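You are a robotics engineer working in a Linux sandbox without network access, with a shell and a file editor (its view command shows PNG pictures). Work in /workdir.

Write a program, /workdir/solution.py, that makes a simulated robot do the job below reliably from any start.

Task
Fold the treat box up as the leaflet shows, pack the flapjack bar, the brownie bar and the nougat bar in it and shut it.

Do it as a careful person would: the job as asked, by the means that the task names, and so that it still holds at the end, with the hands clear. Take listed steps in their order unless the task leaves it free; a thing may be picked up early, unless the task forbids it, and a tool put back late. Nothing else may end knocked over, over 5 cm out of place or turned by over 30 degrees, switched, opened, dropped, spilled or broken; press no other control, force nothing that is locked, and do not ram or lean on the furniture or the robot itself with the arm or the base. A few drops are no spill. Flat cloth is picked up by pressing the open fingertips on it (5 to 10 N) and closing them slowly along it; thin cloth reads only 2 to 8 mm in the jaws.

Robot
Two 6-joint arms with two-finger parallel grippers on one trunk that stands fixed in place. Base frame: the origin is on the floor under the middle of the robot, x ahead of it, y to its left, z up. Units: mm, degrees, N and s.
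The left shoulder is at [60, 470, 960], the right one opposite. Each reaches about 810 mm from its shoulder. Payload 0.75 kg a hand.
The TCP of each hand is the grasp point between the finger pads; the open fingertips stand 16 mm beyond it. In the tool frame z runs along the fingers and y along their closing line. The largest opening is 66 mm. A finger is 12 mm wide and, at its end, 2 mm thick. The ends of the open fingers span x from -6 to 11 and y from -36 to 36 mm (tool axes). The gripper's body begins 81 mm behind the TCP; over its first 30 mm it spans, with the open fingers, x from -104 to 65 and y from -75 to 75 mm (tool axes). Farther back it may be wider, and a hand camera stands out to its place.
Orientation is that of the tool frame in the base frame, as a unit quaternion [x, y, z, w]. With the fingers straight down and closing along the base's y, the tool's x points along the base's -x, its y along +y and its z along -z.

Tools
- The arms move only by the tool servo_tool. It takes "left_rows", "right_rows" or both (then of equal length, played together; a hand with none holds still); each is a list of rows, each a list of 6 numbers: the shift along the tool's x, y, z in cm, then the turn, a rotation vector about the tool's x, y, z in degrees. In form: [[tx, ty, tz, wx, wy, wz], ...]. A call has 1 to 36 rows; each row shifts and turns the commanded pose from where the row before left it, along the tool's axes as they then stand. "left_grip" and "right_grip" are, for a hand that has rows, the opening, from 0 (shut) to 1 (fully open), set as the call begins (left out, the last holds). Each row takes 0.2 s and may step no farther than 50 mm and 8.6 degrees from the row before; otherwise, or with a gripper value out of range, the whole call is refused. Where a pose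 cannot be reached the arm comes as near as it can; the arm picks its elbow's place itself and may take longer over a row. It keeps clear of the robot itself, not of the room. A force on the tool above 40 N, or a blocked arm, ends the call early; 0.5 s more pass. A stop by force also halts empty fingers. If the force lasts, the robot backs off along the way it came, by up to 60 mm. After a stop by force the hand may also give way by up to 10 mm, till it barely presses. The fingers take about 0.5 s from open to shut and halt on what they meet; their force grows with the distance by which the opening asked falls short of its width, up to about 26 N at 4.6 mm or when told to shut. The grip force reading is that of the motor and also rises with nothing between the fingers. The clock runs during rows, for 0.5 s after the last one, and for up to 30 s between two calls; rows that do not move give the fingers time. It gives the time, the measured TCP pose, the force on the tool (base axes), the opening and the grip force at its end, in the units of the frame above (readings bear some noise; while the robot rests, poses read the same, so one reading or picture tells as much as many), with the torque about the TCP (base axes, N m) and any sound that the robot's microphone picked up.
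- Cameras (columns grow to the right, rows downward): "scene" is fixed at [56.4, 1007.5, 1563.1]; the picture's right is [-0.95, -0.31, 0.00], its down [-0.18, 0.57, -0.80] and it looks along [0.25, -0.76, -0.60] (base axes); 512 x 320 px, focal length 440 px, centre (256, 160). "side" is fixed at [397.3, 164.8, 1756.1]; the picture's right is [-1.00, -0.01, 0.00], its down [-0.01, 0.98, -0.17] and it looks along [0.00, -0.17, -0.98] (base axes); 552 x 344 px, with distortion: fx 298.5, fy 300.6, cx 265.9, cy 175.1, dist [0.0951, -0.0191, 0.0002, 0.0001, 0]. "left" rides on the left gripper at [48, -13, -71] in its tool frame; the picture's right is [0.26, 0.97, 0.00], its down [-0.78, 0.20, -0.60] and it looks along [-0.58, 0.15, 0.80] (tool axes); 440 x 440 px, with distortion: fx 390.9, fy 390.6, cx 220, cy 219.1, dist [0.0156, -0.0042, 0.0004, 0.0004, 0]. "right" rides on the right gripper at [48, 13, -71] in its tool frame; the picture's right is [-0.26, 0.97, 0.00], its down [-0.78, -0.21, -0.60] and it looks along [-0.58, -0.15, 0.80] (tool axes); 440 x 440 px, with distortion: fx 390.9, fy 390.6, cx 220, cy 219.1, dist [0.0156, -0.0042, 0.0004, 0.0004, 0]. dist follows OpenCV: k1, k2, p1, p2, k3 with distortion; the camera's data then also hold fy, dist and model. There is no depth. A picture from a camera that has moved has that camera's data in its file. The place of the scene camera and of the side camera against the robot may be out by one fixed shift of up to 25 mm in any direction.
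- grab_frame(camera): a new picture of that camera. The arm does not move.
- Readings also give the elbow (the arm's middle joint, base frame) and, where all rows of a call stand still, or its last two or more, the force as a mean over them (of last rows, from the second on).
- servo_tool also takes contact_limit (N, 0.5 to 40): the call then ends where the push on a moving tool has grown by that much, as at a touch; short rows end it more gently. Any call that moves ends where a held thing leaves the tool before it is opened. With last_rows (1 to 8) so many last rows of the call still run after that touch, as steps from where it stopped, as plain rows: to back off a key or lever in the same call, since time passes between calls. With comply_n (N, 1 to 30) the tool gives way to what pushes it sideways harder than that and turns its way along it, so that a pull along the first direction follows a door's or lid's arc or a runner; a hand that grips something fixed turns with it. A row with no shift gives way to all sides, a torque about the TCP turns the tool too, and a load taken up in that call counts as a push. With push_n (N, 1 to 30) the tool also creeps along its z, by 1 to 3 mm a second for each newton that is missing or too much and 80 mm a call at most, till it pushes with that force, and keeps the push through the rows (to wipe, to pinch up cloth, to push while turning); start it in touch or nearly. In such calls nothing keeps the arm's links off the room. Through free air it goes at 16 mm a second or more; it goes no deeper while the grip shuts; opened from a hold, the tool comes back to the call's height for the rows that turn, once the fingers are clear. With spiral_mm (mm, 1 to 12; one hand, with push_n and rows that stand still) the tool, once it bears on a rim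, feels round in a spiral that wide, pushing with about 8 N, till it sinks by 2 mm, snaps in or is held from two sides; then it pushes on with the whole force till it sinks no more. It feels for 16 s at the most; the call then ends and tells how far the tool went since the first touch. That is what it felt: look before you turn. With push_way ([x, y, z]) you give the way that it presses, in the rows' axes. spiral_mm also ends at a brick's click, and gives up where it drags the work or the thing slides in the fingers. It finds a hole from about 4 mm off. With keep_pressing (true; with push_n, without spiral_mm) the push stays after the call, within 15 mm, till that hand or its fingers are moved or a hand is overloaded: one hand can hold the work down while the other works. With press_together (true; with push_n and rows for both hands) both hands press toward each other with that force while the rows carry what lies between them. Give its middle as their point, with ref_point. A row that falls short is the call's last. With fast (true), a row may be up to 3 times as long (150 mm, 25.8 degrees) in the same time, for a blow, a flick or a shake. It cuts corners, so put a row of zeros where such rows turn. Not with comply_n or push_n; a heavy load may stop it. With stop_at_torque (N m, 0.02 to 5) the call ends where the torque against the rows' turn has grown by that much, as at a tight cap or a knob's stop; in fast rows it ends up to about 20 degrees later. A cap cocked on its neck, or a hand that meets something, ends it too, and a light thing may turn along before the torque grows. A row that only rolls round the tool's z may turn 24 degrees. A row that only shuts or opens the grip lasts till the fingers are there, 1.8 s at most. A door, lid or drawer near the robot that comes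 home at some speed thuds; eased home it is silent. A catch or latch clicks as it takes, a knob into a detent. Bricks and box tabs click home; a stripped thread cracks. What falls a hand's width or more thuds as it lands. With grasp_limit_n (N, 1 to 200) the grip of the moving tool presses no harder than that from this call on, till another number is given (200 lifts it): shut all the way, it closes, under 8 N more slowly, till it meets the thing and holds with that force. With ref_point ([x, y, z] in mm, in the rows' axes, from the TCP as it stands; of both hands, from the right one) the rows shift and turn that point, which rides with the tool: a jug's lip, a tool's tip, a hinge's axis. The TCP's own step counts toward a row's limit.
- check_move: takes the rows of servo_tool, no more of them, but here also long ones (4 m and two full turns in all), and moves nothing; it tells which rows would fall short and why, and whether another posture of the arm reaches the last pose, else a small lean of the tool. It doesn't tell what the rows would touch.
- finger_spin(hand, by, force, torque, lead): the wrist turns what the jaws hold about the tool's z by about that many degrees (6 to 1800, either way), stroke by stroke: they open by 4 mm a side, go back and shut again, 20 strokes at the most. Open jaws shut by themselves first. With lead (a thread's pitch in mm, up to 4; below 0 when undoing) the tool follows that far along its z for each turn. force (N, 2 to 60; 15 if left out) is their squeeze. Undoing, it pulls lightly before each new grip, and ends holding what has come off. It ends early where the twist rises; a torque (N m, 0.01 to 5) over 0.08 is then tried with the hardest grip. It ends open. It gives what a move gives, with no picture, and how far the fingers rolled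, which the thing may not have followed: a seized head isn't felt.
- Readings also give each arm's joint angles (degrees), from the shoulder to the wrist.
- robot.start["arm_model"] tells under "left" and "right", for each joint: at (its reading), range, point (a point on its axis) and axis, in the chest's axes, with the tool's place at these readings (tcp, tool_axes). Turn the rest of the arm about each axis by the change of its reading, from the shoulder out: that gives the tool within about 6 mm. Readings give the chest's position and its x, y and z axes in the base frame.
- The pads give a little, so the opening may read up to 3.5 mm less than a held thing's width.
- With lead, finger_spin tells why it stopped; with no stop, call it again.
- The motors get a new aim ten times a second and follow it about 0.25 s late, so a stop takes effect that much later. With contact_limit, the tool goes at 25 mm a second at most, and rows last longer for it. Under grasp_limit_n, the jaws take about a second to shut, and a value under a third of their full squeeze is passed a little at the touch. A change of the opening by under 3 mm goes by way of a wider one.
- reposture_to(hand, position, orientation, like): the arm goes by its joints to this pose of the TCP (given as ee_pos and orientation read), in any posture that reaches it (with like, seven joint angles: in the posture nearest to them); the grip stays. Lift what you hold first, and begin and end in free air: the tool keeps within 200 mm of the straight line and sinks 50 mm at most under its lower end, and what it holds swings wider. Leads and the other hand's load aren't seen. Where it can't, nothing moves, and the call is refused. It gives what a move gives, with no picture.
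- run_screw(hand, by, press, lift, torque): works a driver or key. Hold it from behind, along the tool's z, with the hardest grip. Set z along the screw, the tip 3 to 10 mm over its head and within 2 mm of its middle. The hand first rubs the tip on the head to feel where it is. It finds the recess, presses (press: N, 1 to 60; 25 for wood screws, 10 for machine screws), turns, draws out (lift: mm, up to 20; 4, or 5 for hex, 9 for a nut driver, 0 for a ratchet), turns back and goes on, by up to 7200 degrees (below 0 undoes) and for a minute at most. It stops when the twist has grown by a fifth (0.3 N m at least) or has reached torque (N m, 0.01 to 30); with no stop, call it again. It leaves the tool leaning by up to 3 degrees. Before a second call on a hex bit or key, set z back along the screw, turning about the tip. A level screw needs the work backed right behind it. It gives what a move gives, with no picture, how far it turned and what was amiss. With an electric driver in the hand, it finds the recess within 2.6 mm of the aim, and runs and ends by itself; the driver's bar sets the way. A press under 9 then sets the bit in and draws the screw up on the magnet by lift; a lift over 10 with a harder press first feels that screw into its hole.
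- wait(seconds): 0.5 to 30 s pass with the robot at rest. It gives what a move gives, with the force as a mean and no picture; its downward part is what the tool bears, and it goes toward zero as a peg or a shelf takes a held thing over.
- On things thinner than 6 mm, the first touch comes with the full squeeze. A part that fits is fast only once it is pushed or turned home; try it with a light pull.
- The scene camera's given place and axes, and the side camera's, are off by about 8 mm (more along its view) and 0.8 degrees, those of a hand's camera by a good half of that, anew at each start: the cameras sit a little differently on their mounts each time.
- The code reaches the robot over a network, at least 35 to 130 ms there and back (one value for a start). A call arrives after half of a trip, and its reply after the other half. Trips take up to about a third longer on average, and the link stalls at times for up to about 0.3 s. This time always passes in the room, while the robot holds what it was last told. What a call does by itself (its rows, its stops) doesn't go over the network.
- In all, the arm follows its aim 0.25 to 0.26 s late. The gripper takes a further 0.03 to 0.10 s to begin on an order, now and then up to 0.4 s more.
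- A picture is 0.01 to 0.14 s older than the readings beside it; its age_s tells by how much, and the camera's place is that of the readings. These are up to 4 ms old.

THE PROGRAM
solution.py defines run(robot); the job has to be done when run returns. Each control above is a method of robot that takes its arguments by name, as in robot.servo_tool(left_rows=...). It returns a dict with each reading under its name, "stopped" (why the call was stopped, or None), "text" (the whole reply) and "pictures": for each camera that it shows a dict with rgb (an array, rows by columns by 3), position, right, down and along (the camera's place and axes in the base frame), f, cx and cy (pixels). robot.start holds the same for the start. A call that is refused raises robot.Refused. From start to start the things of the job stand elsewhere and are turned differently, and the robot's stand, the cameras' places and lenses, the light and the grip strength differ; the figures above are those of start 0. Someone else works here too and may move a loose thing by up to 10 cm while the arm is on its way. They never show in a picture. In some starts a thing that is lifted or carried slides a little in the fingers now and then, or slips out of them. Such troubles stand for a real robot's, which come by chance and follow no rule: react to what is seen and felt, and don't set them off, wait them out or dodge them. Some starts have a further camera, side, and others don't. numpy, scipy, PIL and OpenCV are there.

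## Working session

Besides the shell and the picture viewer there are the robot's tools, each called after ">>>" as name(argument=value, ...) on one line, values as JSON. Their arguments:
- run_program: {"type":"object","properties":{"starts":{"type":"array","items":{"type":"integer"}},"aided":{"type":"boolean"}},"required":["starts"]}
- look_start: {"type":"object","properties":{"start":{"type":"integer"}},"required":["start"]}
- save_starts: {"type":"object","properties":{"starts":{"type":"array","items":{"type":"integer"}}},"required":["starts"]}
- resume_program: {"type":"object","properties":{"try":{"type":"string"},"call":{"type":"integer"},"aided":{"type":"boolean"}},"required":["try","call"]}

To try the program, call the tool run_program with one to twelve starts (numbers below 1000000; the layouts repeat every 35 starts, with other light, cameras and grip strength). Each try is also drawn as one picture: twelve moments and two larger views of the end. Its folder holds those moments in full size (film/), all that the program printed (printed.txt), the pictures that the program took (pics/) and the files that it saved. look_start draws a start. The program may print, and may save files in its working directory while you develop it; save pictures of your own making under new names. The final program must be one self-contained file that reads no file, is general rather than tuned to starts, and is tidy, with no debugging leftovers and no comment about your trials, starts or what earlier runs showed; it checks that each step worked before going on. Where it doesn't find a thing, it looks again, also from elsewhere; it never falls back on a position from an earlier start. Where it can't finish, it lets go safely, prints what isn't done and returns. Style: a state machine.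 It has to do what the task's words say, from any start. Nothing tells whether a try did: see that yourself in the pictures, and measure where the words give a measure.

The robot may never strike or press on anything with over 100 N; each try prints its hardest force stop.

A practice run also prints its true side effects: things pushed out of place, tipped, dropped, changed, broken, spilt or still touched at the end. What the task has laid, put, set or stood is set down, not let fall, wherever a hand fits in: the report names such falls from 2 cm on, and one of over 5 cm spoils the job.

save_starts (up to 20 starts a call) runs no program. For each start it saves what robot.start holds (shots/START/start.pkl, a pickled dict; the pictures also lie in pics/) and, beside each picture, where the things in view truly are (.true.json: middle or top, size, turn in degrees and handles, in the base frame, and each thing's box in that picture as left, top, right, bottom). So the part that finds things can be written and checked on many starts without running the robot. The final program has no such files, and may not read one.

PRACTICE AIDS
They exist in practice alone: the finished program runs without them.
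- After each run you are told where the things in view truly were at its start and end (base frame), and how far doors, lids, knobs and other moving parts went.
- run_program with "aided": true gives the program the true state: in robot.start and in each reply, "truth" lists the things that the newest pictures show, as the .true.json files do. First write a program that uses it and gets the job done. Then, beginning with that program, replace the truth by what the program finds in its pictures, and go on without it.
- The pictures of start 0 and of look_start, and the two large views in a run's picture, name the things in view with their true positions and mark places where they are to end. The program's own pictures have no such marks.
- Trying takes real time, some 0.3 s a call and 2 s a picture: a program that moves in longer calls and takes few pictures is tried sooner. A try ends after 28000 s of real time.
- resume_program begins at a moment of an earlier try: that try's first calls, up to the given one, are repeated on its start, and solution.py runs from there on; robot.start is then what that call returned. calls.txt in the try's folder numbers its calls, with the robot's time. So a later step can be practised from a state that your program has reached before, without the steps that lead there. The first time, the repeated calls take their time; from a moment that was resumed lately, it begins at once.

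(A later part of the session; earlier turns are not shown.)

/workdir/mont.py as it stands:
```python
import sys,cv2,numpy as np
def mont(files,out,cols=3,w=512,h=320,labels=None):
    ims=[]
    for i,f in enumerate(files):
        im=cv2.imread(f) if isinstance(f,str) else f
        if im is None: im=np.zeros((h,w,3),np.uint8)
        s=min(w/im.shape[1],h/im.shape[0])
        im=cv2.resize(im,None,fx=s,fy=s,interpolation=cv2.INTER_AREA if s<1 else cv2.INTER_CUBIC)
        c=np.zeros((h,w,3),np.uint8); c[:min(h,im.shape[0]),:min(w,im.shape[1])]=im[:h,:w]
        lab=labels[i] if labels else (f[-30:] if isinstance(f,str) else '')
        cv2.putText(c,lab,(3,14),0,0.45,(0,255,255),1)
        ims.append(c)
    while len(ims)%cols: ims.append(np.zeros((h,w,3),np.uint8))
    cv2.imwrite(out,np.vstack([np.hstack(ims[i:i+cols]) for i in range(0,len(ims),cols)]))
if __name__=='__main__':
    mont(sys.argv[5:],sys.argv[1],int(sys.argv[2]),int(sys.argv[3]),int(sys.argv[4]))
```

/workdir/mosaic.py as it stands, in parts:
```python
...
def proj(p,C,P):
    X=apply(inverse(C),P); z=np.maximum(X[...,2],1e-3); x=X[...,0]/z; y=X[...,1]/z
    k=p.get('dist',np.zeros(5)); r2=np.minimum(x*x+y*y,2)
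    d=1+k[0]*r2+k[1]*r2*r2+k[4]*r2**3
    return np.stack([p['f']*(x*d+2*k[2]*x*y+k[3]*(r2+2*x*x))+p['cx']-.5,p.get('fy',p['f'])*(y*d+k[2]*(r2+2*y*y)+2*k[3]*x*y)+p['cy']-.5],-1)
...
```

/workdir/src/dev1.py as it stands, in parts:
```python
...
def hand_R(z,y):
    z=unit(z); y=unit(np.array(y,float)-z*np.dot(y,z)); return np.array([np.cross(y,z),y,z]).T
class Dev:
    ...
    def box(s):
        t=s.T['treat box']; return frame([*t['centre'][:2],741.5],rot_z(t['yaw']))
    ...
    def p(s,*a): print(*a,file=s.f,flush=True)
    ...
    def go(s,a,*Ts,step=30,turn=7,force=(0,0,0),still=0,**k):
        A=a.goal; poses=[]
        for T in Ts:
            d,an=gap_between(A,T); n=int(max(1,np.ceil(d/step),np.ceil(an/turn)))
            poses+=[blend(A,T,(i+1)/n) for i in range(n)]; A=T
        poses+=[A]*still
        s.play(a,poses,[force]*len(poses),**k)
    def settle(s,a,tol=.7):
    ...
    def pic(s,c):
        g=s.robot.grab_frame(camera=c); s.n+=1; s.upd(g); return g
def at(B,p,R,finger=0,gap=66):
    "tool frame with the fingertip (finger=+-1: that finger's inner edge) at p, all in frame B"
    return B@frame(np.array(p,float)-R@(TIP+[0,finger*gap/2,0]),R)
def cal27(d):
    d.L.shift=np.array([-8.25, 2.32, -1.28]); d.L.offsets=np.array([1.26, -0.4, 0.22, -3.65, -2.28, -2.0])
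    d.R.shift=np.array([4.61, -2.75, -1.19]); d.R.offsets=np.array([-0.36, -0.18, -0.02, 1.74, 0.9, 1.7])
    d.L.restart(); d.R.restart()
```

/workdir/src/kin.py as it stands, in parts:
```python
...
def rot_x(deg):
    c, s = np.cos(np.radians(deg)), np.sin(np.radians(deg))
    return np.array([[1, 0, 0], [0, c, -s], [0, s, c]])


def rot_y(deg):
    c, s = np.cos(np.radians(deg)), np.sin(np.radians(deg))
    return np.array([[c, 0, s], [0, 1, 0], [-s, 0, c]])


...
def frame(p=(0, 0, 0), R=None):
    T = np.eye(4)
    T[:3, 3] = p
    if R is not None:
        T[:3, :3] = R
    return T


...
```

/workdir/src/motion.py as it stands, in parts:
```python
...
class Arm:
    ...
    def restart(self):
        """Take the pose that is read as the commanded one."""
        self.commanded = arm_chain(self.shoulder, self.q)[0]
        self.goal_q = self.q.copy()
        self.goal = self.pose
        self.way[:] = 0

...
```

>>> run_program(starts=[27], aided=true)

```text
start 27: the program ran to its end; ended at 32 s after 28 calls; force stops 0; side effects: treat box front is still touched; picture: runs/008_start27/film.png
truly, at the start (base frame, mm): treat box middle [447.0, 51.0, 741.0], turned 0.0 degrees; flapjack bar middle [320.0, -190.0, 750.0], turned -71.0 degrees; treat box inside top [447.0, 52.0, 743.0], turned 0.0 degrees; brownie bar middle [450.0, -221.0, 750.0], turned -124.0 degrees; nougat bar middle [565.0, -273.0, 749.0], turned -108.0 degrees; treat box left side middle [326.0, 51.0, 741.0], turned to 0.0 degrees (shut 90.0, open 0.0); treat box left front ear middle [325.0, -61.0, 741.0], turned to -0.0 degrees (shut 90.0, open 0.0); treat box front wall middle [446.0, -60.0, 741.0], turned to -0.0 degrees (shut 90.0, open 0.0);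 treat box wall top middle [446.0, -88.0, 741.0], turned to -0.0 degrees (shut 90.0, open 0.0); treat box left back ear middle [327.0, 161.0, 741.0], turned to 0.0 degrees (shut 90.0, open 0.0); treat box inner wall middle [446.0, -114.0, 741.0], turned to 0.0 degrees (shut 90.0, open 0.0); treat box back wall middle [447.0, 161.0, 741.0], turned to -0.0 degrees (shut 90.0, open 0.0); treat box right side middle [567.0, 50.0, 741.0], turned to 0.0 degrees (shut 90.0, open 0.0); treat box right front ear middle [566.0, -63.0, 741.0], turned to -0.0 degrees (shut 90.0, open 0.0); treat box left lid wing middle [337.0, 271.0, 741.0], turned to 0.0 degrees (shut 90.0, open 0.0); treat box right back ear middle [568.0, 160.0, 741.0], turned to 0.0 degrees (shut 90.0, open 0.0)
truly, at the end (base frame, mm): treat box middle [448.0, 52.0, 742.0], turned 0.0 degrees; flapjack bar middle [320.0, -190.0, 750.0], turned -71.0 degrees; treat box inside top [448.0, 54.0, 743.0], turned 0.0 degrees; brownie bar middle [450.0, -221.0, 750.0], turned -124.0 degrees; nougat bar middle [565.0, -273.0, 749.0], turned -108.0 degrees; treat box front wall middle [447.0, -59.0, 741.0], turned to 0.0 degrees (shut 90.0, open 0.0); treat box wall top middle [447.0, -86.0, 741.0], turned to 0.1 degrees (shut 90.0, open 0.0); treat box inner wall middle [447.0, -113.0, 742.0], turned to 0.0 degrees (shut 90.0, open 0.0); treat box left side middle [327.0, 53.0, 742.0], turned to 0.0 degrees (shut 90.0, open 0.0); treat box left back ear middle [328.0, 163.0, 742.0], turned to -0.0 degrees (shut 90.0, open 0.0); treat box right front ear middle [568.0, -61.0, 742.0], turned to 0.0 degrees (shut 90.0, open 0.0); treat box left front ear middle [327.0, -60.0, 742.0], turned to 0.0 degrees (shut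 90.0, open 0.0); treat box back wall middle [449.0, 163.0, 742.0], turned to -0.1 degrees (shut 90.0, open 0.0); treat box right side middle [569.0, 51.0, 742.0], turned to 0.0 degrees (shut 90.0, open 0.0); treat box left lid wing middle [339.0, 272.0, 741.0], turned to 0.0 degrees (shut 90.0, open 0.0); treat box lid middle [450.0, 268.0, 741.0], turned to 0.1 degrees (shut 90.0, open 0.0)
truly, parts that move: treat box left side turns from 90 (shut) to 0 (open) degrees: 0 at the start, 0 to 0 on the way, 0 at the end; treat box left front ear turns from 90 (shut) to 0 (open) degrees: -0 at the start, -0 to -0 on the way, 0 at the end; treat box front wall turns from 90 (shut) to 0 (open) degrees: -0 at the start, -0 to -0 on the way, 0 at the end; treat box wall top turns from 90 (shut) to 0 (open) degrees: -0 at the start, -0 to 0.1 on the way, 0.1 at the end; treat box left back ear turns from 90 (shut) to 0 (open) degrees: 0 at the start, 0 to 0 on the way, -0 at the end; treat box inner wall turns from 90 (shut) to 0 (open) degrees: 0 at the start, 0 to 0 on the way, 0 at the end; treat box back wall turns from 90 (shut) to 0 (open) degrees: -0 at the start, -0.1 to -0 on the way, -0.1 at the end; treat box right side turns from 90 (shut) to 0 (open) degrees: 0 at the start, 0 to 0 on the way, 0 at the end
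```

```bash
cd /workdir && cat runs/008*/out.txt
```

```text
2 above err [-0.9 -1.8 -3.3] gap 66.1 [447, 51, 741] 0 t0 
   settled 3 [ 0.3 -0.7 -0.3] [ 0.29 -0.42 -0.02]
7 down err [0.1 0.7 0.2] gap 66.1 [447, 51, 742] 0 t0 
8 press err [ 0.8  1.2 -0.1] gap 66.1 [447, 51, 741] 0 t0 
9 above err [-1.2  0.7  1.4] gap 66.1 [447, 51, 741] 0 t0 
   settled 3 [-0.  -0.5  0. ] [-0.09 -0.11  0.  ]
14 down err [-1.  -0.1 -0.2] gap 66.1 [447, 51, 741] 0 t0 
16 in err [0.7 0.4 0.2] gap 66.1 [447, 52, 741] 0 t0 
17 in err [0.8 0.3 0.1] gap 66.1 [447, 52, 742] 0 t0 
18 in err [1.  0.3 0.2] gap 66.1 [448, 52, 742] 0 t0 
20 arc2 err [1.9 0.3 0.2] gap 66.1 [448, 52, 742] 0 t0 
21 arc4 err [6.2 2.1 1.1] gap 66.1 [448, 52, 742] 0 t0 
22 arc6 err [6.8 1.9 2.8] gap 66.1 [448, 52, 742] 0 t0 
23 arc10 err [7.9 3.1 1. ] gap 66.1 [448, 52, 742] 0 t0 
24 arc15 err [7.2 3.1 0.4] gap 66.1 [448, 52, 742] 0 t0 
25 arc20 err [5.9 2.7 0.2] gap 66.1 [448, 52, 742] 0 t0 
26 arc30 err [ 3.4  0.4 -0.9] gap 66.1 [448, 52, 742] 0 t0 
27 arc45 err [-0.4 -0.4 -0.5] gap 66.1 [448, 52, 742] 0 t0 
```

```bash
cd /workdir && cat > solution.py <<'E'
import sys; sys.path.insert(0,'/workdir/src')
from dev1 import *
def run(robot):
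    d=Dev(robot); cal27(d); B=d.box(); L,R=d.L,d.R
    Rh=hand_R([.3,.6,-.7],[-1,0,0]); Rh=hand_R(Rh[:,2],np.cross([0,0,1],Rh[:,2]))
    d.go(L,at(B,[-120,60,150],hand_R([.25,-.25,-1],[1,0,0])))
    d.go(R,at(B,[10,-55,150],Rh),at(B,[10,-55,20],Rh),tag='above'); d.settle(R)
    d.go(R,at(B,[10,-55,4.5],Rh),step=6,tag='down'); d.go(R,R.goal,force=[0,0,-24],tag='press')
    def arc(a,r=48): return at(B,[-96.5-r*np.cos(np.radians(a)),10,r*np.sin(np.radians(a))-1],Rl,-1)
    for lean,F in [(20,7),(35,4),(35,7),(20,11),(35,11)]:
        B=d.box()
        Rl=rot_y(-lean)@hand_R([0,0,-1],[1,0,0])
        d.go(L,at(B,[-149,10,12],Rl,-1),tag='above %d %d'%(lean,F)); d.settle(L)
        d.go(L,at(B,[-149,10,-1],Rl,-1),step=4,force=[0,0,-2],tag='down'); 
        d.go(L,at(B,[-144,10,-1],Rl,-1),step=2,force=[F,0,-2],tag='in'); d.p(d.r['left_ft_force'])
        d.pic('left')
        for a in [1,2,3,5,8]:
            d.go(L,arc(a),step=3,tag='arc%d'%a,force=[F,0,0]); d.p(d.r['left_ft_force'],d.T['treat box left side']['now'])
        if d.T['treat box left side']['now']>1: break
    else: return
    for a,f in [(15,F*.7),(20,F*.5),(30,2),(45,1)]:
        d.go(L,arc(a),step=3,tag='arc%d'%a,force=[f,0,0])
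    d.pic('left')
    if d.T['treat box left side']['now']<10: return
    for a in [45,70,90,110,130,145]:
        d.go(L,*[arc(x,38) for x in np.arange(30 if a==45 else 5,a+1,5)],step=8,tag='arc%d'%a); d.pic('left')
        d.go(L,*[arc(x,38) for x in np.arange(a,4,-5)],step=8,tag='back'); 
        d.go(L,L.goal,still=15,tag='wait')
    d.pic('scene'); d.pic('right')
E
```

```text
(no output)
```

>>> run_program(starts=[27], aided=true)

```text
start 27: the program ran to its end; ended at 31 s after 26 calls; force stops 0; side effects: treat box is still touched; picture: runs/009_start27/film.png
truly, at the start (base frame, mm): treat box middle [447.0, 51.0, 741.0], turned 0.0 degrees; flapjack bar middle [320.0, -190.0, 750.0], turned -71.0 degrees; treat box inside top [447.0, 52.0, 743.0], turned 0.0 degrees; brownie bar middle [450.0, -221.0, 750.0], turned -124.0 degrees; nougat bar middle [565.0, -273.0, 749.0], turned -108.0 degrees; treat box left side middle [326.0, 51.0, 741.0], turned to 0.0 degrees (shut 90.0, open 0.0); treat box left front ear middle [325.0, -61.0, 741.0], turned to -0.0 degrees (shut 90.0, open 0.0); treat box front wall middle [446.0, -60.0, 741.0], turned to -0.0 degrees (shut 90.0, open 0.0); treat box wall top middle [446.0, -88.0, 741.0], turned to -0.0 degrees (shut 90.0, open 0.0); treat box left back ear middle [327.0, 161.0, 741.0], turned to 0.0 degrees (shut 90.0, open 0.0); treat box inner wall middle [446.0, -114.0, 741.0], turned to 0.0 degrees (shut 90.0, open 0.0); treat box back wall middle [447.0, 161.0, 741.0], turned to -0.0 degrees (shut 90.0, open 0.0); treat box right side middle [567.0, 50.0, 741.0], turned to 0.0 degrees (shut 90.0, open 0.0); treat box right front ear middle [566.0, -63.0, 741.0], turned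 to -0.0 degrees (shut 90.0, open 0.0); treat box left lid wing middle [337.0, 271.0, 741.0], turned to 0.0 degrees (shut 90.0, open 0.0); treat box right back ear middle [568.0, 160.0, 741.0], turned to 0.0 degrees (shut 90.0, open 0.0)
truly, at the end (base frame, mm): treat box middle [447.0, 51.0, 741.0], turned 0.0 degrees; flapjack bar middle [320.0, -190.0, 750.0], turned -71.0 degrees; treat box inside top [447.0, 53.0, 743.0], turned 0.0 degrees; brownie bar middle [450.0, -221.0, 750.0], turned -124.0 degrees; nougat bar middle [565.0, -273.0, 749.0], turned -108.0 degrees; treat box front wall middle [447.0, -60.0, 741.0], turned to 0.0 degrees (shut 90.0, open 0.0); treat box left side middle [327.0, 52.0, 742.0], turned to 1.0 degrees (shut 90.0, open 0.0); treat box wall top middle [447.0, -87.0, 742.0], turned to -0.0 degrees (shut 90.0, open 0.0); treat box inner wall middle [446.0, -114.0, 742.0], turned to -0.0 degrees (shut 90.0, open 0.0); treat box left back ear middle [327.0, 162.0, 742.0], turned to 0.0 degrees (shut 90.0, open 0.0); treat box right front ear middle [567.0, -62.0, 742.0], turned to 0.0 degrees (shut 90.0, open 0.0); treat box right side middle [568.0, 50.0, 741.0], turned to 0.0 degrees (shut 90.0, open 0.0); treat box left front ear middle [326.0, -61.0, 742.0], turned to 0.0 degrees (shut 90.0, open 0.0); treat box back wall middle [448.0, 162.0, 741.0], turned to 0.0 degrees (shut 90.0, open 0.0); treat box right back ear middle [568.0, 161.0, 742.0], turned to 0.0 degrees (shut 90.0, open 0.0); treat box left lid wing middle [338.0, 271.0, 741.0], turned to 0.0 degrees (shut 90.0, open 0.0)
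truly, parts that move: treat box left side turns from 90 (shut) to 0 (open) degrees: 0 at the start, 0 to 4.1 on the way, 1 at the end; treat box left front ear turns from 90 (shut) to 0 (open) degrees: -0 at the start, -0 to -0 on the way, 0 at the end; treat box front wall turns from 90 (shut) to 0 (open) degrees: -0 at the start, -0 to -0 on the way, 0 at the end; treat box wall top turns from 90 (shut) to 0 (open) degrees: -0 at the start, -0 to -0 on the way, -0 at the end; treat box left back ear turns from 90 (shut) to 0 (open) degrees: 0 at the start, 0 to 0 on the way, 0 at the end; treat box inner wall turns from 90 (shut) to 0 (open) degrees: 0 at the start, 0 to 0 on the way, -0 at the end; treat box back wall turns from 90 (shut) to 0 (open) degrees: -0 at the start, -0 to -0 on the way, 0 at the end; treat box right side turns from 90 (shut) to 0 (open) degrees: 0 at the start, 0 to 0 on the way, 0 at the end
```

```bash
cd /workdir && cat runs/009*/out.txt
```

```text
2 above err [-1.7 -3.1 -4.9] gap 66.1 [447, 51, 741] 0 t0 
   settled 3 [-0.4 -0.1  0.2] [ 0.34 -0.55 -0.15]
7 down err [0.9 0.7 1.3] gap 66.1 [447, 51, 741] 0 t0 
8 press err [ 1.1  1.  -0.3] gap 66.1 [447, 51, 741] 0 t0 
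9 above 20 7 err [-0.6  1.4  1.4] gap 66.1 [447, 51, 741] 0 t0 
   settled 3 [ 0.1 -2.6  1.7] [-0.1   0.29 -0.02]
14 down err [-2.1  1.  -0.3] gap 65.9 [447, 51, 741] 0 t0 
15 in err [ 0.6 -0.3 -0.2] gap 66.1 [447, 51, 741] 0 t0 
[-10.7, 8.1, 6.3]
17 arc1 err [ 1.2 -0.3 -1.1] gap 66.1 [447, 51, 741] 0 t0 
[-3.4, -5.2, -2.9] 0.0
18 arc2 err [ 1.2 -0.3 -1.9] gap 66.1 [447, 51, 741] 0 t0 
[-2.1, -6.1, -3.8] 0.1
19 arc3 err [ 1.3 -0.3 -2.3] gap 66.1 [447, 51, 741] 0 t0 
[-2.4, -7.0, -5.8] 0.4
20 arc5 err [ 1.   0.1 -3.7] gap 66.1 [447, 51, 741] 0 t0 L=1
[-3.1, -3.6, -4.8] 0.9
21 arc8 err [ 1.   0.  -2.8] gap 66.1 [447, 51, 741] 0 t0 L=4
[-4.9, -3.8, -4.9] 4.1
22 arc15 err [14.1  8.9 -2.4] gap 66.1 [447, 51, 741] 0 t0 L=1
23 arc20 err [10.4  6.6 -3. ] gap 66.1 [447, 51, 741] 0 t0 L=1
24 arc30 err [ 5.9  4.5 -3.2] gap 66.1 [447, 51, 741] 0 t0 L=1
25 arc45 err [ 0.   2.5 -4.7] gap 66.1 [447, 51, 741] 0 t0 L=1
```

```bash
cd /workdir && sed -i 's/\[(20,7),(35,4),(35,7),(20,11),(35,11)\]/[(20,12),(38,6),(38,12)]/; s/for a in \[1,2,3,5,8\]/for a in [3,6,9,12,15,19]/; s/\[.now.\]>1: break/["now"]>8: break/; s/\[(15,F\*.7),(20,F\*.5),(30,2),(45,1)\]/[(24,F*.7),(30,F*.5),(45,2)]/' solution.py
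```

```text
(no output)
```

>>> run_program(starts=[27], aided=true)

```text
start 27: the program ran to its end; ended at 50 s after 48 calls; force stops 0; side effects: treat box is still touched; picture: runs/010_start27/film.png
truly, at the start (base frame, mm): treat box middle [447.0, 51.0, 741.0], turned 0.0 degrees; flapjack bar middle [320.0, -190.0, 750.0], turned -71.0 degrees; treat box inside top [447.0, 52.0, 743.0], turned 0.0 degrees; brownie bar middle [450.0, -221.0, 750.0], turned -124.0 degrees; nougat bar middle [565.0, -273.0, 749.0], turned -108.0 degrees; treat box left side middle [326.0, 51.0, 741.0], turned to 0.0 degrees (shut 90.0, open 0.0); treat box left front ear middle [325.0, -61.0, 741.0], turned to -0.0 degrees (shut 90.0, open 0.0); treat box front wall middle [446.0, -60.0, 741.0], turned to -0.0 degrees (shut 90.0, open 0.0); treat box wall top middle [446.0, -88.0, 741.0], turned to -0.0 degrees (shut 90.0, open 0.0); treat box left back ear middle [327.0, 161.0, 741.0], turned to 0.0 degrees (shut 90.0, open 0.0); treat box inner wall middle [446.0, -114.0, 741.0], turned to 0.0 degrees (shut 90.0, open 0.0); treat box back wall middle [447.0, 161.0, 741.0], turned to -0.0 degrees (shut 90.0, open 0.0); treat box right side middle [567.0, 50.0, 741.0], turned to 0.0 degrees (shut 90.0, open 0.0); treat box right front ear middle [566.0, -63.0, 741.0], turned to -0.0 degrees (shut 90.0, open 0.0); treat box left lid wing middle [337.0, 271.0, 741.0], turned to 0.0 degrees (shut 90.0, open 0.0); treat box right back ear middle [568.0, 160.0, 741.0], turned to 0.0 degrees (shut 90.0, open 0.0)
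truly, at the end (base frame, mm): treat box middle [456.0, 49.0, 741.0], turned -2.0 degrees; flapjack bar middle [320.0, -190.0, 750.0], turned -71.0 degrees; treat box inside top [456.0, 51.0, 743.0], turned -2.0 degrees; brownie bar middle [450.0, -221.0, 750.0], turned -124.0 degrees; nougat bar middle [565.0, -273.0, 749.0], turned -108.0 degrees; treat box front wall middle [451.0, -61.0, 742.0], turned to 0.3 degrees (shut 90.0, open 0.0); treat box left side middle [335.0, 54.0, 741.0], turned to 0.0 degrees (shut 90.0, open 0.0); treat box wall top middle [450.0, -89.0, 742.0], turned to -0.0 degrees (shut 90.0, open 0.0); treat box inner wall middle [449.0, -116.0, 742.0], turned to -0.0 degrees (shut 90.0, open 0.0); treat box left back ear middle [340.0, 164.0, 742.0], turned to 0.2 degrees (shut 90.0, open 0.0); treat box right front ear middle [572.0, -68.0, 742.0], turned to 0.0 degrees (shut 90.0, open 0.0); treat box right side middle [576.0, 44.0, 742.0], turned to 0.0 degrees (shut 90.0, open 0.0); treat box left front ear middle [331.0, -58.0, 742.0], turned to 0.2 degrees (shut 90.0, open 0.0); treat box back wall middle [460.0, 160.0, 741.0], turned to 0.0 degrees (shut 90.0, open 0.0); treat box right back ear middle [581.0, 155.0, 742.0], turned to 0.0 degrees (shut 90.0, open 0.0); treat box left lid wing middle [354.0, 273.0, 742.0], turned to 0.0 degrees (shut 90.0, open 0.0)
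truly, parts that move: treat box left side turns from 90 (shut) to 0 (open) degrees: 0 at the start, 0 to 2.1 on the way, 0 at the end; treat box left front ear turns from 90 (shut) to 0 (open) degrees: -0 at the start, -0 to 0.2 on the way, 0.2 at the end; treat box front wall turns from 90 (shut) to 0 (open) degrees: -0 at the start, -0 to 0.3 on the way, 0.3 at the end; treat box wall top turns from 90 (shut) to 0 (open) degrees: -0 at the start, -0 to -0 on the way, -0 at the end; treat box left back ear turns from 90 (shut) to 0 (open) degrees: 0 at the start, 0 to 0.2 on the way, 0.2 at the end; treat box inner wall turns from 90 (shut) to 0 (open) degrees: 0 at the start, 0 to 0 on the way, -0 at the end; treat box back wall turns from 90 (shut) to 0 (open) degrees: -0 at the start, -0 to -0 on the way, 0 at the end; treat box right side turns from 90 (shut) to 0 (open) degrees: 0 at the start, 0 to 0 on the way, 0 at the end
```

```bash
cd /workdir && cat runs/010*/out.txt
```

```text
2 above err [-1.7 -3.1 -4.9] gap 66.1 [447, 51, 741] 0 t0 
   settled 3 [-0.4 -0.1  0.2] [ 0.34 -0.55 -0.15]
7 down err [0.9 0.7 1.3] gap 66.1 [447, 51, 741] 0 t0 
8 press err [ 1.1  1.  -0.3] gap 66.1 [447, 51, 741] 0 t0 
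9 above 20 12 err [-0.6  1.4  1.4] gap 66.1 [447, 51, 741] 0 t0 
   settled 3 [ 0.1 -2.6  1.7] [-0.1   0.29 -0.02]
14 down err [-2.1  1.  -0.3] gap 65.9 [447, 51, 741] 0 t0 
15 in err [3.1 1.3 0.2] gap 66.1 [449, 50, 741] -1 t0 
[-14.3, 8.8, 6.1]
17 arc3 err [ 4.   1.7 -2.5] gap 66.1 [449, 50, 741] -1 t0 
[-7.3, -2.9, -4.9] 0.0
18 arc6 err [ 3.9  1.9 -3.3] gap 66.1 [450, 50, 741] -1 t0 L=2
[-6.2, -4.6, -5.2] 2.1
19 arc9 err [29.5 16.4  1.4] gap 66.1 [452, 50, 741] -1 t0 L=1
[-0.3, -1.3, -4.4] 1.0
20 arc12 err [29.2 15.7  1.2] gap 66.1 [452, 50, 741] -1 t0 L=1
[0.7, 0.3, -4.2] 1.0
21 arc15 err [28.9 15.4  2.3] gap 66.1 [452, 50, 741] -1 t0 L=1
[0.8, -1.0, -3.7] 1.0
22 arc19 err [27.8 15.4  0.7] gap 66.1 [452, 50, 741] -1 t0 L=1
[-0.9, 2.0, -5.1] 1.0
23 above 38 6 err [-0.4  0.1 -2.4] gap 66.1 [452, 50, 741] -1 t0 L=1
   settled 2 [-0.4  0.   0.4] [-0.17 -0.05  0.01]
26 down err [-1.3 -0.4  0.6] gap 65.9 [452, 50, 741] -1 t0 L=1
27 in err [1.  2.4 0.5] gap 66.1 [452, 50, 741] -1 t0 
[-7.9, 5.4, 4.9]
29 arc3 err [ 1.5  2.6 -1.5] gap 66.1 [452, 50, 741] -1 t0 
[-4.0, -3.0, -5.4] 0.4
30 arc6 err [10.9  7.8  0.3] gap 66.1 [452, 50, 741] -1 t0 
[1.0, -4.3, -4.1] 0.0
31 arc9 err [11.9  7.   1.8] gap 66.1 [452, 50, 741] -1 t0 
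[1.0, -6.3, -5.3] 0.0
32 arc12 err [11.8  7.6  0.9] gap 66.1 [452, 50, 741] -1 t0 
[0.0, -3.0, -5.0] 0.0
33 arc15 err [11.9  8.7 -0.5] gap 66.1 [452, 50, 741] -1 t0 
[-0.6, 0.1, -4.1] 0.0
34 arc19 err [12.3  4.9  2.8] gap 66.1 [452, 50, 741] -1 t0 
[0.0, -1.8, -4.6] 0.0
35 above 38 12 err [ 0.8 -2.6  3.1] gap 66.1 [452, 50, 741] -1 t0 
   settled 3 [-0.7 -0.3 -0.2] [-0.47 -0.04  0.1 ]
40 down err [-2.1 -0.2  0.7] gap 65.7 [452, 50, 741] -1 t0 
41 in err [4.8 3.6 0.6] gap 66.1 [456, 49, 741] -2 t0 
[-11.2, 8.5, 5.5]
43 arc3 err [ 5.2  3.5 -0.6] gap 66.1 [456, 49, 741] -2 t0 
[-5.0, -8.0, -4.9] 0.1
44 arc6 err [23.9 13.7  2.3] gap 66.1 [456, 49, 741] -2 t0 
[2.6, -6.4, -5.1] 0.0
45 arc9 err [23.7 13.8  3. ] gap 66.1 [456, 49, 741] -2 t0 
[2.7, -7.1, -5.3] 0.0
46 arc12 err [23.1 13.4  3.4] gap 66.1 [456, 49, 741] -2 t0 
[1.6, -5.7, -5.7] 0.0
47 arc15 err [22.8 15.   2.2] gap 66.1 [456, 49, 741] -2 t0 
[-0.5, 1.4, -4.1] 0.0
48 arc19 err [23.4 12.9  3.3] gap 66.1 [456, 49, 741] -2 t0 
[-1.1, 1.2, -3.6] 0.0
```

```bash
cd /workdir && cat > t7.py <<'E'
from mosaic import *
from mont import mont
ims=[]
for s in range(0,35):
    d=pickle.load(open(f'shots/{s}/start.pkl','rb')); p=d['pictures']['side']
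    C=frame(p['position'],np.array([p['right'],p['down'],p['along']]).T)
    X,Y=np.meshgrid(np.arange(800,140,-10/3),np.arange(600,-420,-10/3),indexing='ij')
    u=proj(p,C,np.stack([X,Y,X*0+740],-1)).astype(np.float32); im=cv2.remap(p['rgb'],u[...,0],u[...,1],cv2.INTER_LINEAR)[...,::-1].copy()
    for x in (250,600): im[int((800-x)*.3),::4]=(0,0,255)
    im[::4,180]=(0,0,255)
    ims.append(im)
mont(ims,'tmp/a.png',5,306,198,[str(i) for i in range(35)])
E
python3 t7.py
```

```text
(no output)
```

View /workdir/tmp/a.png

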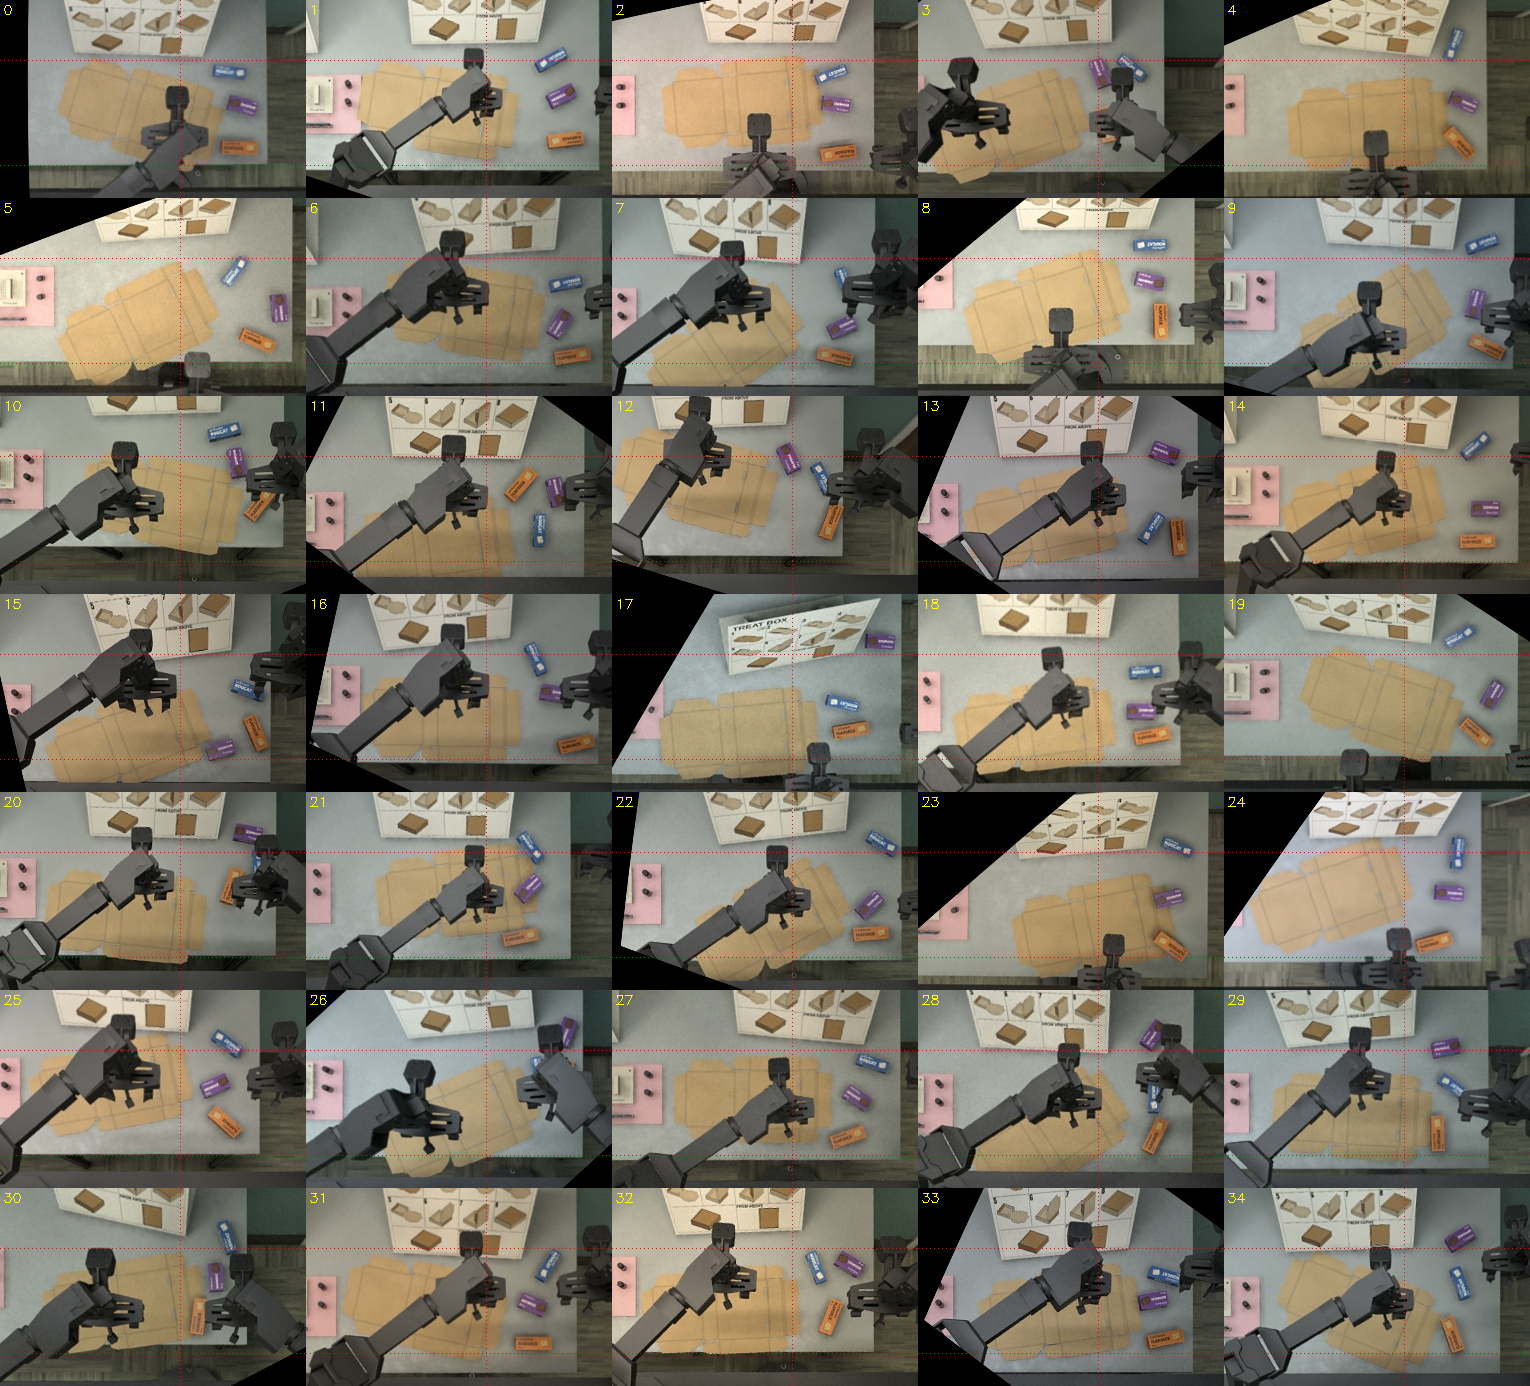

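```bash
cd /workdir && cat >> src/dev1.py <<'E'
def cal4(d):
    d.L.shift=np.array([-6.03, -1.29, -2.98]); d.L.offsets=np.array([0.92, -0.24, -0.1, -2.32, -1.01, -1.9])
    d.R.shift=np.array([-2.84, 0.27, -0.04]); d.R.offsets=np.array([0.84, 0.24, -0.2, -2.62, -0.82, 0.2])
    d.L.restart(); d.R.restart()
E
cat > solution.py <<'E'
import sys; sys.path.insert(0,'/workdir/src')
from dev1 import *
def run(robot):
    d=Dev(robot); B=d.box(); L,R=d.L,d.R
    zz=lambda n:d.T['treat box '+n]['centre'][2]-741.5
    if B[0,3]>440:
        cal27(d)
        Rh=hand_R([.55,.55,-.6],[-1,0,0]); Rh=hand_R(Rh[:,2],np.cross([0,0,1],Rh[:,2]))
        d.go(L,at(B,[-120,60,150],hand_R([.25,-.25,-1],[1,0,0])))
        d.go(R,at(B,[90,-80,120],Rh),at(B,[122,-45,20],Rh),tag='above',gap=50); d.settle(R)
        d.go(R,at(B,[122,-45,5],Rh),step=6,tag='down'); d.go(R,R.goal,force=[0,0,-22],tag='press')
        for lean,F,st in [(0,3,3),(0,6,3),(10,3,3),(10,6,3),(20,3,3),(20,6,3),(-8,4,3),(35,4,3)]:
            B=d.box()
            Rl=rot_y(-lean)@hand_R([0,0,-1],[1,0,0]); fg=-1 if lean>=0 else 1; gp=30
            P=lambda x,z:at(B,[x,-20,z],Rl,fg,gp)
            if lean<=0: P=lambda x,z:at(B,[x,-20,z],rot_y(-lean-23)@hand_R([0,0,-1],[1,0,0]) if lean<0 else rot_y(-4)@hand_R([0,0,-1],[1,0,0]),-1,0 if lean<0 else 66); gp=0 if lean<0 else 66
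            d.go(L,P(-150,12),tag='above %d %d'%(lean,F),gap=gp); d.settle(L)
            d.go(L,P(-149,-1),step=4,force=[0,0,-2]); 
            d.go(L,P(-144,-1),step=2,force=[F,0,-2],tag='in'); d.pic('left')
            for z in (10,30):
                d.go(L,P(-144,z),step=st,tag='up',force=[F,0,0]); d.p('    z',zz('left side'))
            d.go(L,P(-144,5),step=5,force=[F/2,0,0])
    else:
        cal4(d)
        Rh=hand_R([.4,.6,-.7],[-1,0,0]); Rh=hand_R(Rh[:,2],np.cross([0,0,1],Rh[:,2]))
        d.go(L,at(B,[0,330,150],hand_R([0,0,-1],[0,1,0])))
        d.go(R,at(B,[0,0,120],Rh),at(B,[0,30,20],Rh),tag='above'); d.settle(R)
        d.go(R,at(B,[0,30,4.5],Rh),step=6,tag='down'); d.go(R,R.goal,force=[0,0,-26],tag='press')
        for lean,F,N in [(58,6,2),(58,10,5),(45,6,2),(5,3,2),(5,6,2),(20,4,2)]:
            B=d.box()
            Rl=rot_x(-lean)@hand_R([0,0,-1],[0,1,0]); P=lambda y,z:at(B,[0,y,z+2.3*np.sin(np.radians(lean))],Rl,1)
            d.go(L,P(343,12),tag='above %d %d'%(lean,F)); d.settle(L)
            d.go(L,P(342,-1.5),step=4,force=[0,0,-N],tag='down'); 
            d.go(L,P(337,-1.5),step=2,force=[0,-F,-N],tag='in'); d.pic('left')
            for z in (10,30):
                d.go(L,P(337,z),step=3,tag='up',force=[0,-F,0]); d.p('    z',zz('lid flap'))
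            d.go(L,P(337,5),step=5,force=[0,-F/2,0])
E
```

```text
(no output)
```

>>> run_program(starts=[27,4], aided=true)

```text
start 27: the program crashed; ended at 13 s after 8 calls; force stops 0; side effects: none; picture: runs/011_start27/film.png
truly, at the start (base frame, mm): treat box middle [447.0, 51.0, 741.0], turned 0.0 degrees; flapjack bar middle [320.0, -190.0, 750.0], turned -71.0 degrees; treat box inside top [447.0, 52.0, 743.0], turned 0.0 degrees; brownie bar middle [450.0, -221.0, 750.0], turned -124.0 degrees; nougat bar middle [565.0, -273.0, 749.0], turned -108.0 degrees; treat box left side middle [326.0, 51.0, 741.0], turned to 0.0 degrees (shut 90.0, open 0.0); treat box left front ear middle [325.0, -61.0, 741.0], turned to -0.0 degrees (shut 90.0, open 0.0); treat box front wall middle [446.0, -60.0, 741.0], turned to -0.0 degrees (shut 90.0, open 0.0); treat box wall top middle [446.0, -88.0, 741.0], turned to -0.0 degrees (shut 90.0, open 0.0); treat box left back ear middle [327.0, 161.0, 741.0], turned to 0.0 degrees (shut 90.0, open 0.0); treat box inner wall middle [446.0, -114.0, 741.0], turned to 0.0 degrees (shut 90.0, open 0.0); treat box back wall middle [447.0, 161.0, 741.0], turned to -0.0 degrees (shut 90.0, open 0.0); treat box right side middle [567.0, 50.0, 741.0], turned to 0.0 degrees (shut 90.0, open 0.0); treat box right front ear middle [566.0, -63.0, 741.0], turned to -0.0 degrees (shut 90.0, open 0.0); treat box left lid wing middle [337.0, 271.0, 741.0], turned to 0.0 degrees (shut 90.0, open 0.0); treat box right back ear middle [568.0, 160.0, 741.0], turned to 0.0 degrees (shut 90.0, open 0.0)
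truly, at the end (base frame, mm): treat box middle [447.0, 51.0, 741.0], turned 0.0 degrees; flapjack bar middle [320.0, -190.0, 750.0], turned -71.0 degrees; treat box inside top [447.0, 52.0, 743.0], turned 0.0 degrees; brownie bar middle [450.0, -221.0, 750.0], turned -124.0 degrees; nougat bar middle [565.0, -273.0, 749.0], turned -108.0 degrees; treat box right side middle [567.0, 50.0, 741.0], turned to 0.0 degrees (shut 90.0, open 0.0); treat box right front ear middle [566.0, -63.0, 741.0], turned to -0.0 degrees (shut 90.0, open 0.0); treat box front wall middle [446.0, -60.0, 741.0], turned to -0.0 degrees (shut 90.0, open 0.0); treat box wall top middle [446.0, -88.0, 741.0], turned to -0.0 degrees (shut 90.0, open 0.0); treat box right back ear middle [568.0, 160.0, 741.0], turned to 0.0 degrees (shut 90.0, open 0.0); treat box inner wall middle [446.0, -114.0, 741.0], turned to 0.0 degrees (shut 90.0, open 0.0); treat box left back ear middle [327.0, 161.0, 741.0], turned to 0.0 degrees (shut 90.0, open 0.0); treat box left side middle [326.0, 51.0, 741.0], turned to 0.0 degrees (shut 90.0, open 0.0); box leaflet middle [744.0, -44.0, 873.0], turned -95.0 degrees; treat box back wall middle [447.0, 161.0, 741.0], turned to -0.0 degrees (shut 90.0, open 0.0); treat box left lid wing middle [337.0, 271.0, 741.0], turned to 0.0 degrees (shut 90.0, open 0.0)
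truly, parts that move: treat box left side turns from 90 (shut) to 0 (open) degrees: 0 at the start, 0 to 0 on the way, 0 at the end; treat box left front ear turns from 90 (shut) to 0 (open) degrees: -0 at the start, -0 to -0 on the way, -0 at the end; treat box front wall turns from 90 (shut) to 0 (open) degrees: -0 at the start, -0 to -0 on the way, -0 at the end; treat box wall top turns from 90 (shut) to 0 (open) degrees: -0 at the start, -0 to -0 on the way, -0 at the end; treat box left back ear turns from 90 (shut) to 0 (open) degrees: 0 at the start, 0 to 0 on the way, 0 at the end; treat box inner wall turns from 90 (shut) to 0 (open) degrees: 0 at the start, 0 to 0 on the way, 0 at the end; treat box back wall turns from 90 (shut) to 0 (open) degrees: -0 at the start, -0 to -0 on the way, -0 at the end; treat box right side turns from 90 (shut) to 0 (open) degrees: 0 at the start, 0 to 0 on the way, 0 at the end
Traceback (most recent call last):
  File "solution.py", line 11, in run
    d.go(R,at(B,[122,-45,5],Rh),step=6,tag='down'); d.go(R,R.goal,force=[0,0,-22],tag='press')
                                                    ~~~~^^^^^^^^^^^^^^^^^^^^^^^^^^^^^^^^^^^^^^
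  File "/workdir/src/dev1.py", line 36, in go
    s.play(a,poses,[force]*len(poses),**k)
    ~~~~~~^^^^^^^^^^^^^^^^^^^^^^^^^^^^^^^^
  File "/workdir/src/dev1.py", line 24, in play
    s.r=s.robot.servo_tool(**{a.name+'_rows':rows},**k); s.n+=1; s.upd(s.r)
        ~~~~~~~~~~~~~~~~~~^^^^^^^^^^^^^^^^^^^^^^^^^^^^^
Refused: row 1 steps farther than a row can; nothing moved

start 4: the program crashed; ended at 11 s after 7 calls; force stops 0; side effects: none; picture: runs/011_start4/film.png
truly, at the start (base frame, mm): treat box middle [401.0, 48.0, 741.0], turned 4.0 degrees; flapjack bar middle [337.0, -173.0, 752.0], turned 42.0 degrees; treat box inside top [401.0, 50.0, 743.0], turned 4.0 degrees; brownie bar middle [468.0, -188.0, 752.0], turned 67.0 degrees; nougat bar middle [657.0, -158.0, 749.0], turned 159.0 degrees; treat box left side middle [280.0, 40.0, 741.0], turned to 0.0 degrees (shut 90.0, open 0.0); treat box left back ear middle [273.0, 150.0, 741.0], turned to 0.0 degrees (shut 90.0, open 0.0); treat box back wall middle [394.0, 159.0, 741.0], turned to 0.0 degrees (shut 90.0, open 0.0); treat box inner wall middle [412.0, -116.0, 741.0], turned to -0.0 degrees (shut 90.0, open 0.0); treat box front wall middle [408.0, -62.0, 742.0], turned to 0.0 degrees (shut 90.0, open 0.0); treat box left front ear middle [288.0, -72.0, 741.0], turned to -0.0 degrees (shut 90.0, open 0.0); treat box wall top middle [410.0, -90.0, 742.0], turned to -0.0 degrees (shut 90.0, open 0.0); treat box left lid wing middle [276.0, 260.0, 741.0], turned to 0.0 degrees (shut 90.0, open 0.0); treat box lid middle [386.0, 264.0, 741.0], turned to 0.0 degrees (shut 90.0, open 0.0); treat box right side middle [521.0, 56.0, 741.0], turned to -0.0 degrees (shut 90.0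, open 0.0); treat box right back ear middle [514.0, 166.0, 741.0], turned to 0.0 degrees (shut 90.0, open 0.0)
truly, at the end (base frame, mm): treat box middle [401.0, 48.0, 741.0], turned 4.0 degrees; flapjack bar middle [337.0, -173.0, 752.0], turned 42.0 degrees; treat box inside top [401.0, 50.0, 743.0], turned 4.0 degrees; brownie bar middle [468.0, -188.0, 752.0], turned 67.0 degrees; nougat bar middle [657.0, -158.0, 749.0], turned 159.0 degrees; treat box back wall middle [394.0, 159.0, 741.0], turned to 0.0 degrees (shut 90.0, open 0.0); treat box left side middle [280.0, 40.0, 741.0], turned to 0.0 degrees (shut 90.0, open 0.0); treat box right side middle [521.0, 56.0, 741.0], turned to -0.0 degrees (shut 90.0, open 0.0); treat box front wall middle [408.0, -62.0, 742.0], turned to 0.0 degrees (shut 90.0, open 0.0); treat box left back ear middle [273.0, 150.0, 741.0], turned to 0.0 degrees (shut 90.0, open 0.0); treat box right back ear middle [514.0, 166.0, 741.0], turned to 0.0 degrees (shut 90.0, open 0.0); treat box wall top middle [410.0, -90.0, 742.0], turned to -0.0 degrees (shut 90.0, open 0.0); treat box lid flap middle [380.0, 365.0, 741.0], turned to 0.0 degrees (shut 90.0, open 0.0); treat box left front ear middle [288.0, -72.0, 741.0], turned to -0.0 degrees (shut 90.0, open 0.0); treat box right front ear middle [529.0, -56.0, 742.0], turned to -0.0 degrees (shut 90.0, open 0.0); treat box inner wall middle [412.0, -116.0, 741.0], turned to -0.0 degrees (shut 90.0, open 0.0)
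truly, parts that move: treat box left side turns from 90 (shut) to 0 (open) degrees: 0 at the start, 0 to 0 on the way, 0 at the end; treat box left back ear turns from 90 (shut) to 0 (open) degrees: 0 at the start, 0 to 0 on the way, 0 at the end; treat box back wall turns from 90 (shut) to 0 (open) degrees: 0 at the start, 0 to 0 on the way, 0 at the end; treat box inner wall turns from 90 (shut) to 0 (open) degrees: -0 at the start, -0 to -0 on the way, -0 at the end; treat box front wall turns from 90 (shut) to 0 (open) degrees: 0 at the start, 0 to 0 on the way, 0 at the end; treat box left front ear turns from 90 (shut) to 0 (open) degrees: -0 at the start, -0 to -0 on the way, -0 at the end; treat box wall top turns from 90 (shut) to 0 (open) degrees: -0 at the start, -0 to -0 on the way, -0 at the end; treat box left lid wing turns from 90 (shut) to 0 (open) degrees: 0 at the start, 0 to 0 on the way, 0 at the end
Traceback (most recent call last):
  File "solution.py", line 28, in run
    d.go(R,at(B,[0,30,4.5],Rh),step=6,tag='down'); d.go(R,R.goal,force=[0,0,-26],tag='press')
                                                   ~~~~^^^^^^^^^^^^^^^^^^^^^^^^^^^^^^^^^^^^^^
  File "/workdir/src/dev1.py", line 36, in go
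    s.play(a,poses,[force]*len(poses),**k)
    ~~~~~~^^^^^^^^^^^^^^^^^^^^^^^^^^^^^^^^
  File "/workdir/src/dev1.py", line 24, in play
    s.r=s.robot.servo_tool(**{a.name+'_rows':rows},**k); s.n+=1; s.upd(s.r)
        ~~~~~~~~~~~~~~~~~~^^^^^^^^^^^^^^^^^^^^^^^^^^^^^
Refused: row 1 steps farther than a row can; nothing moved
```

```bash
cd /workdir && cat runs/011*/out.txt | sed 's/gap [0-9.]* //' | perl -0pe 's/\n +(z|settled)/ | $1/g'
```

```text
bash: perl: command not found
```

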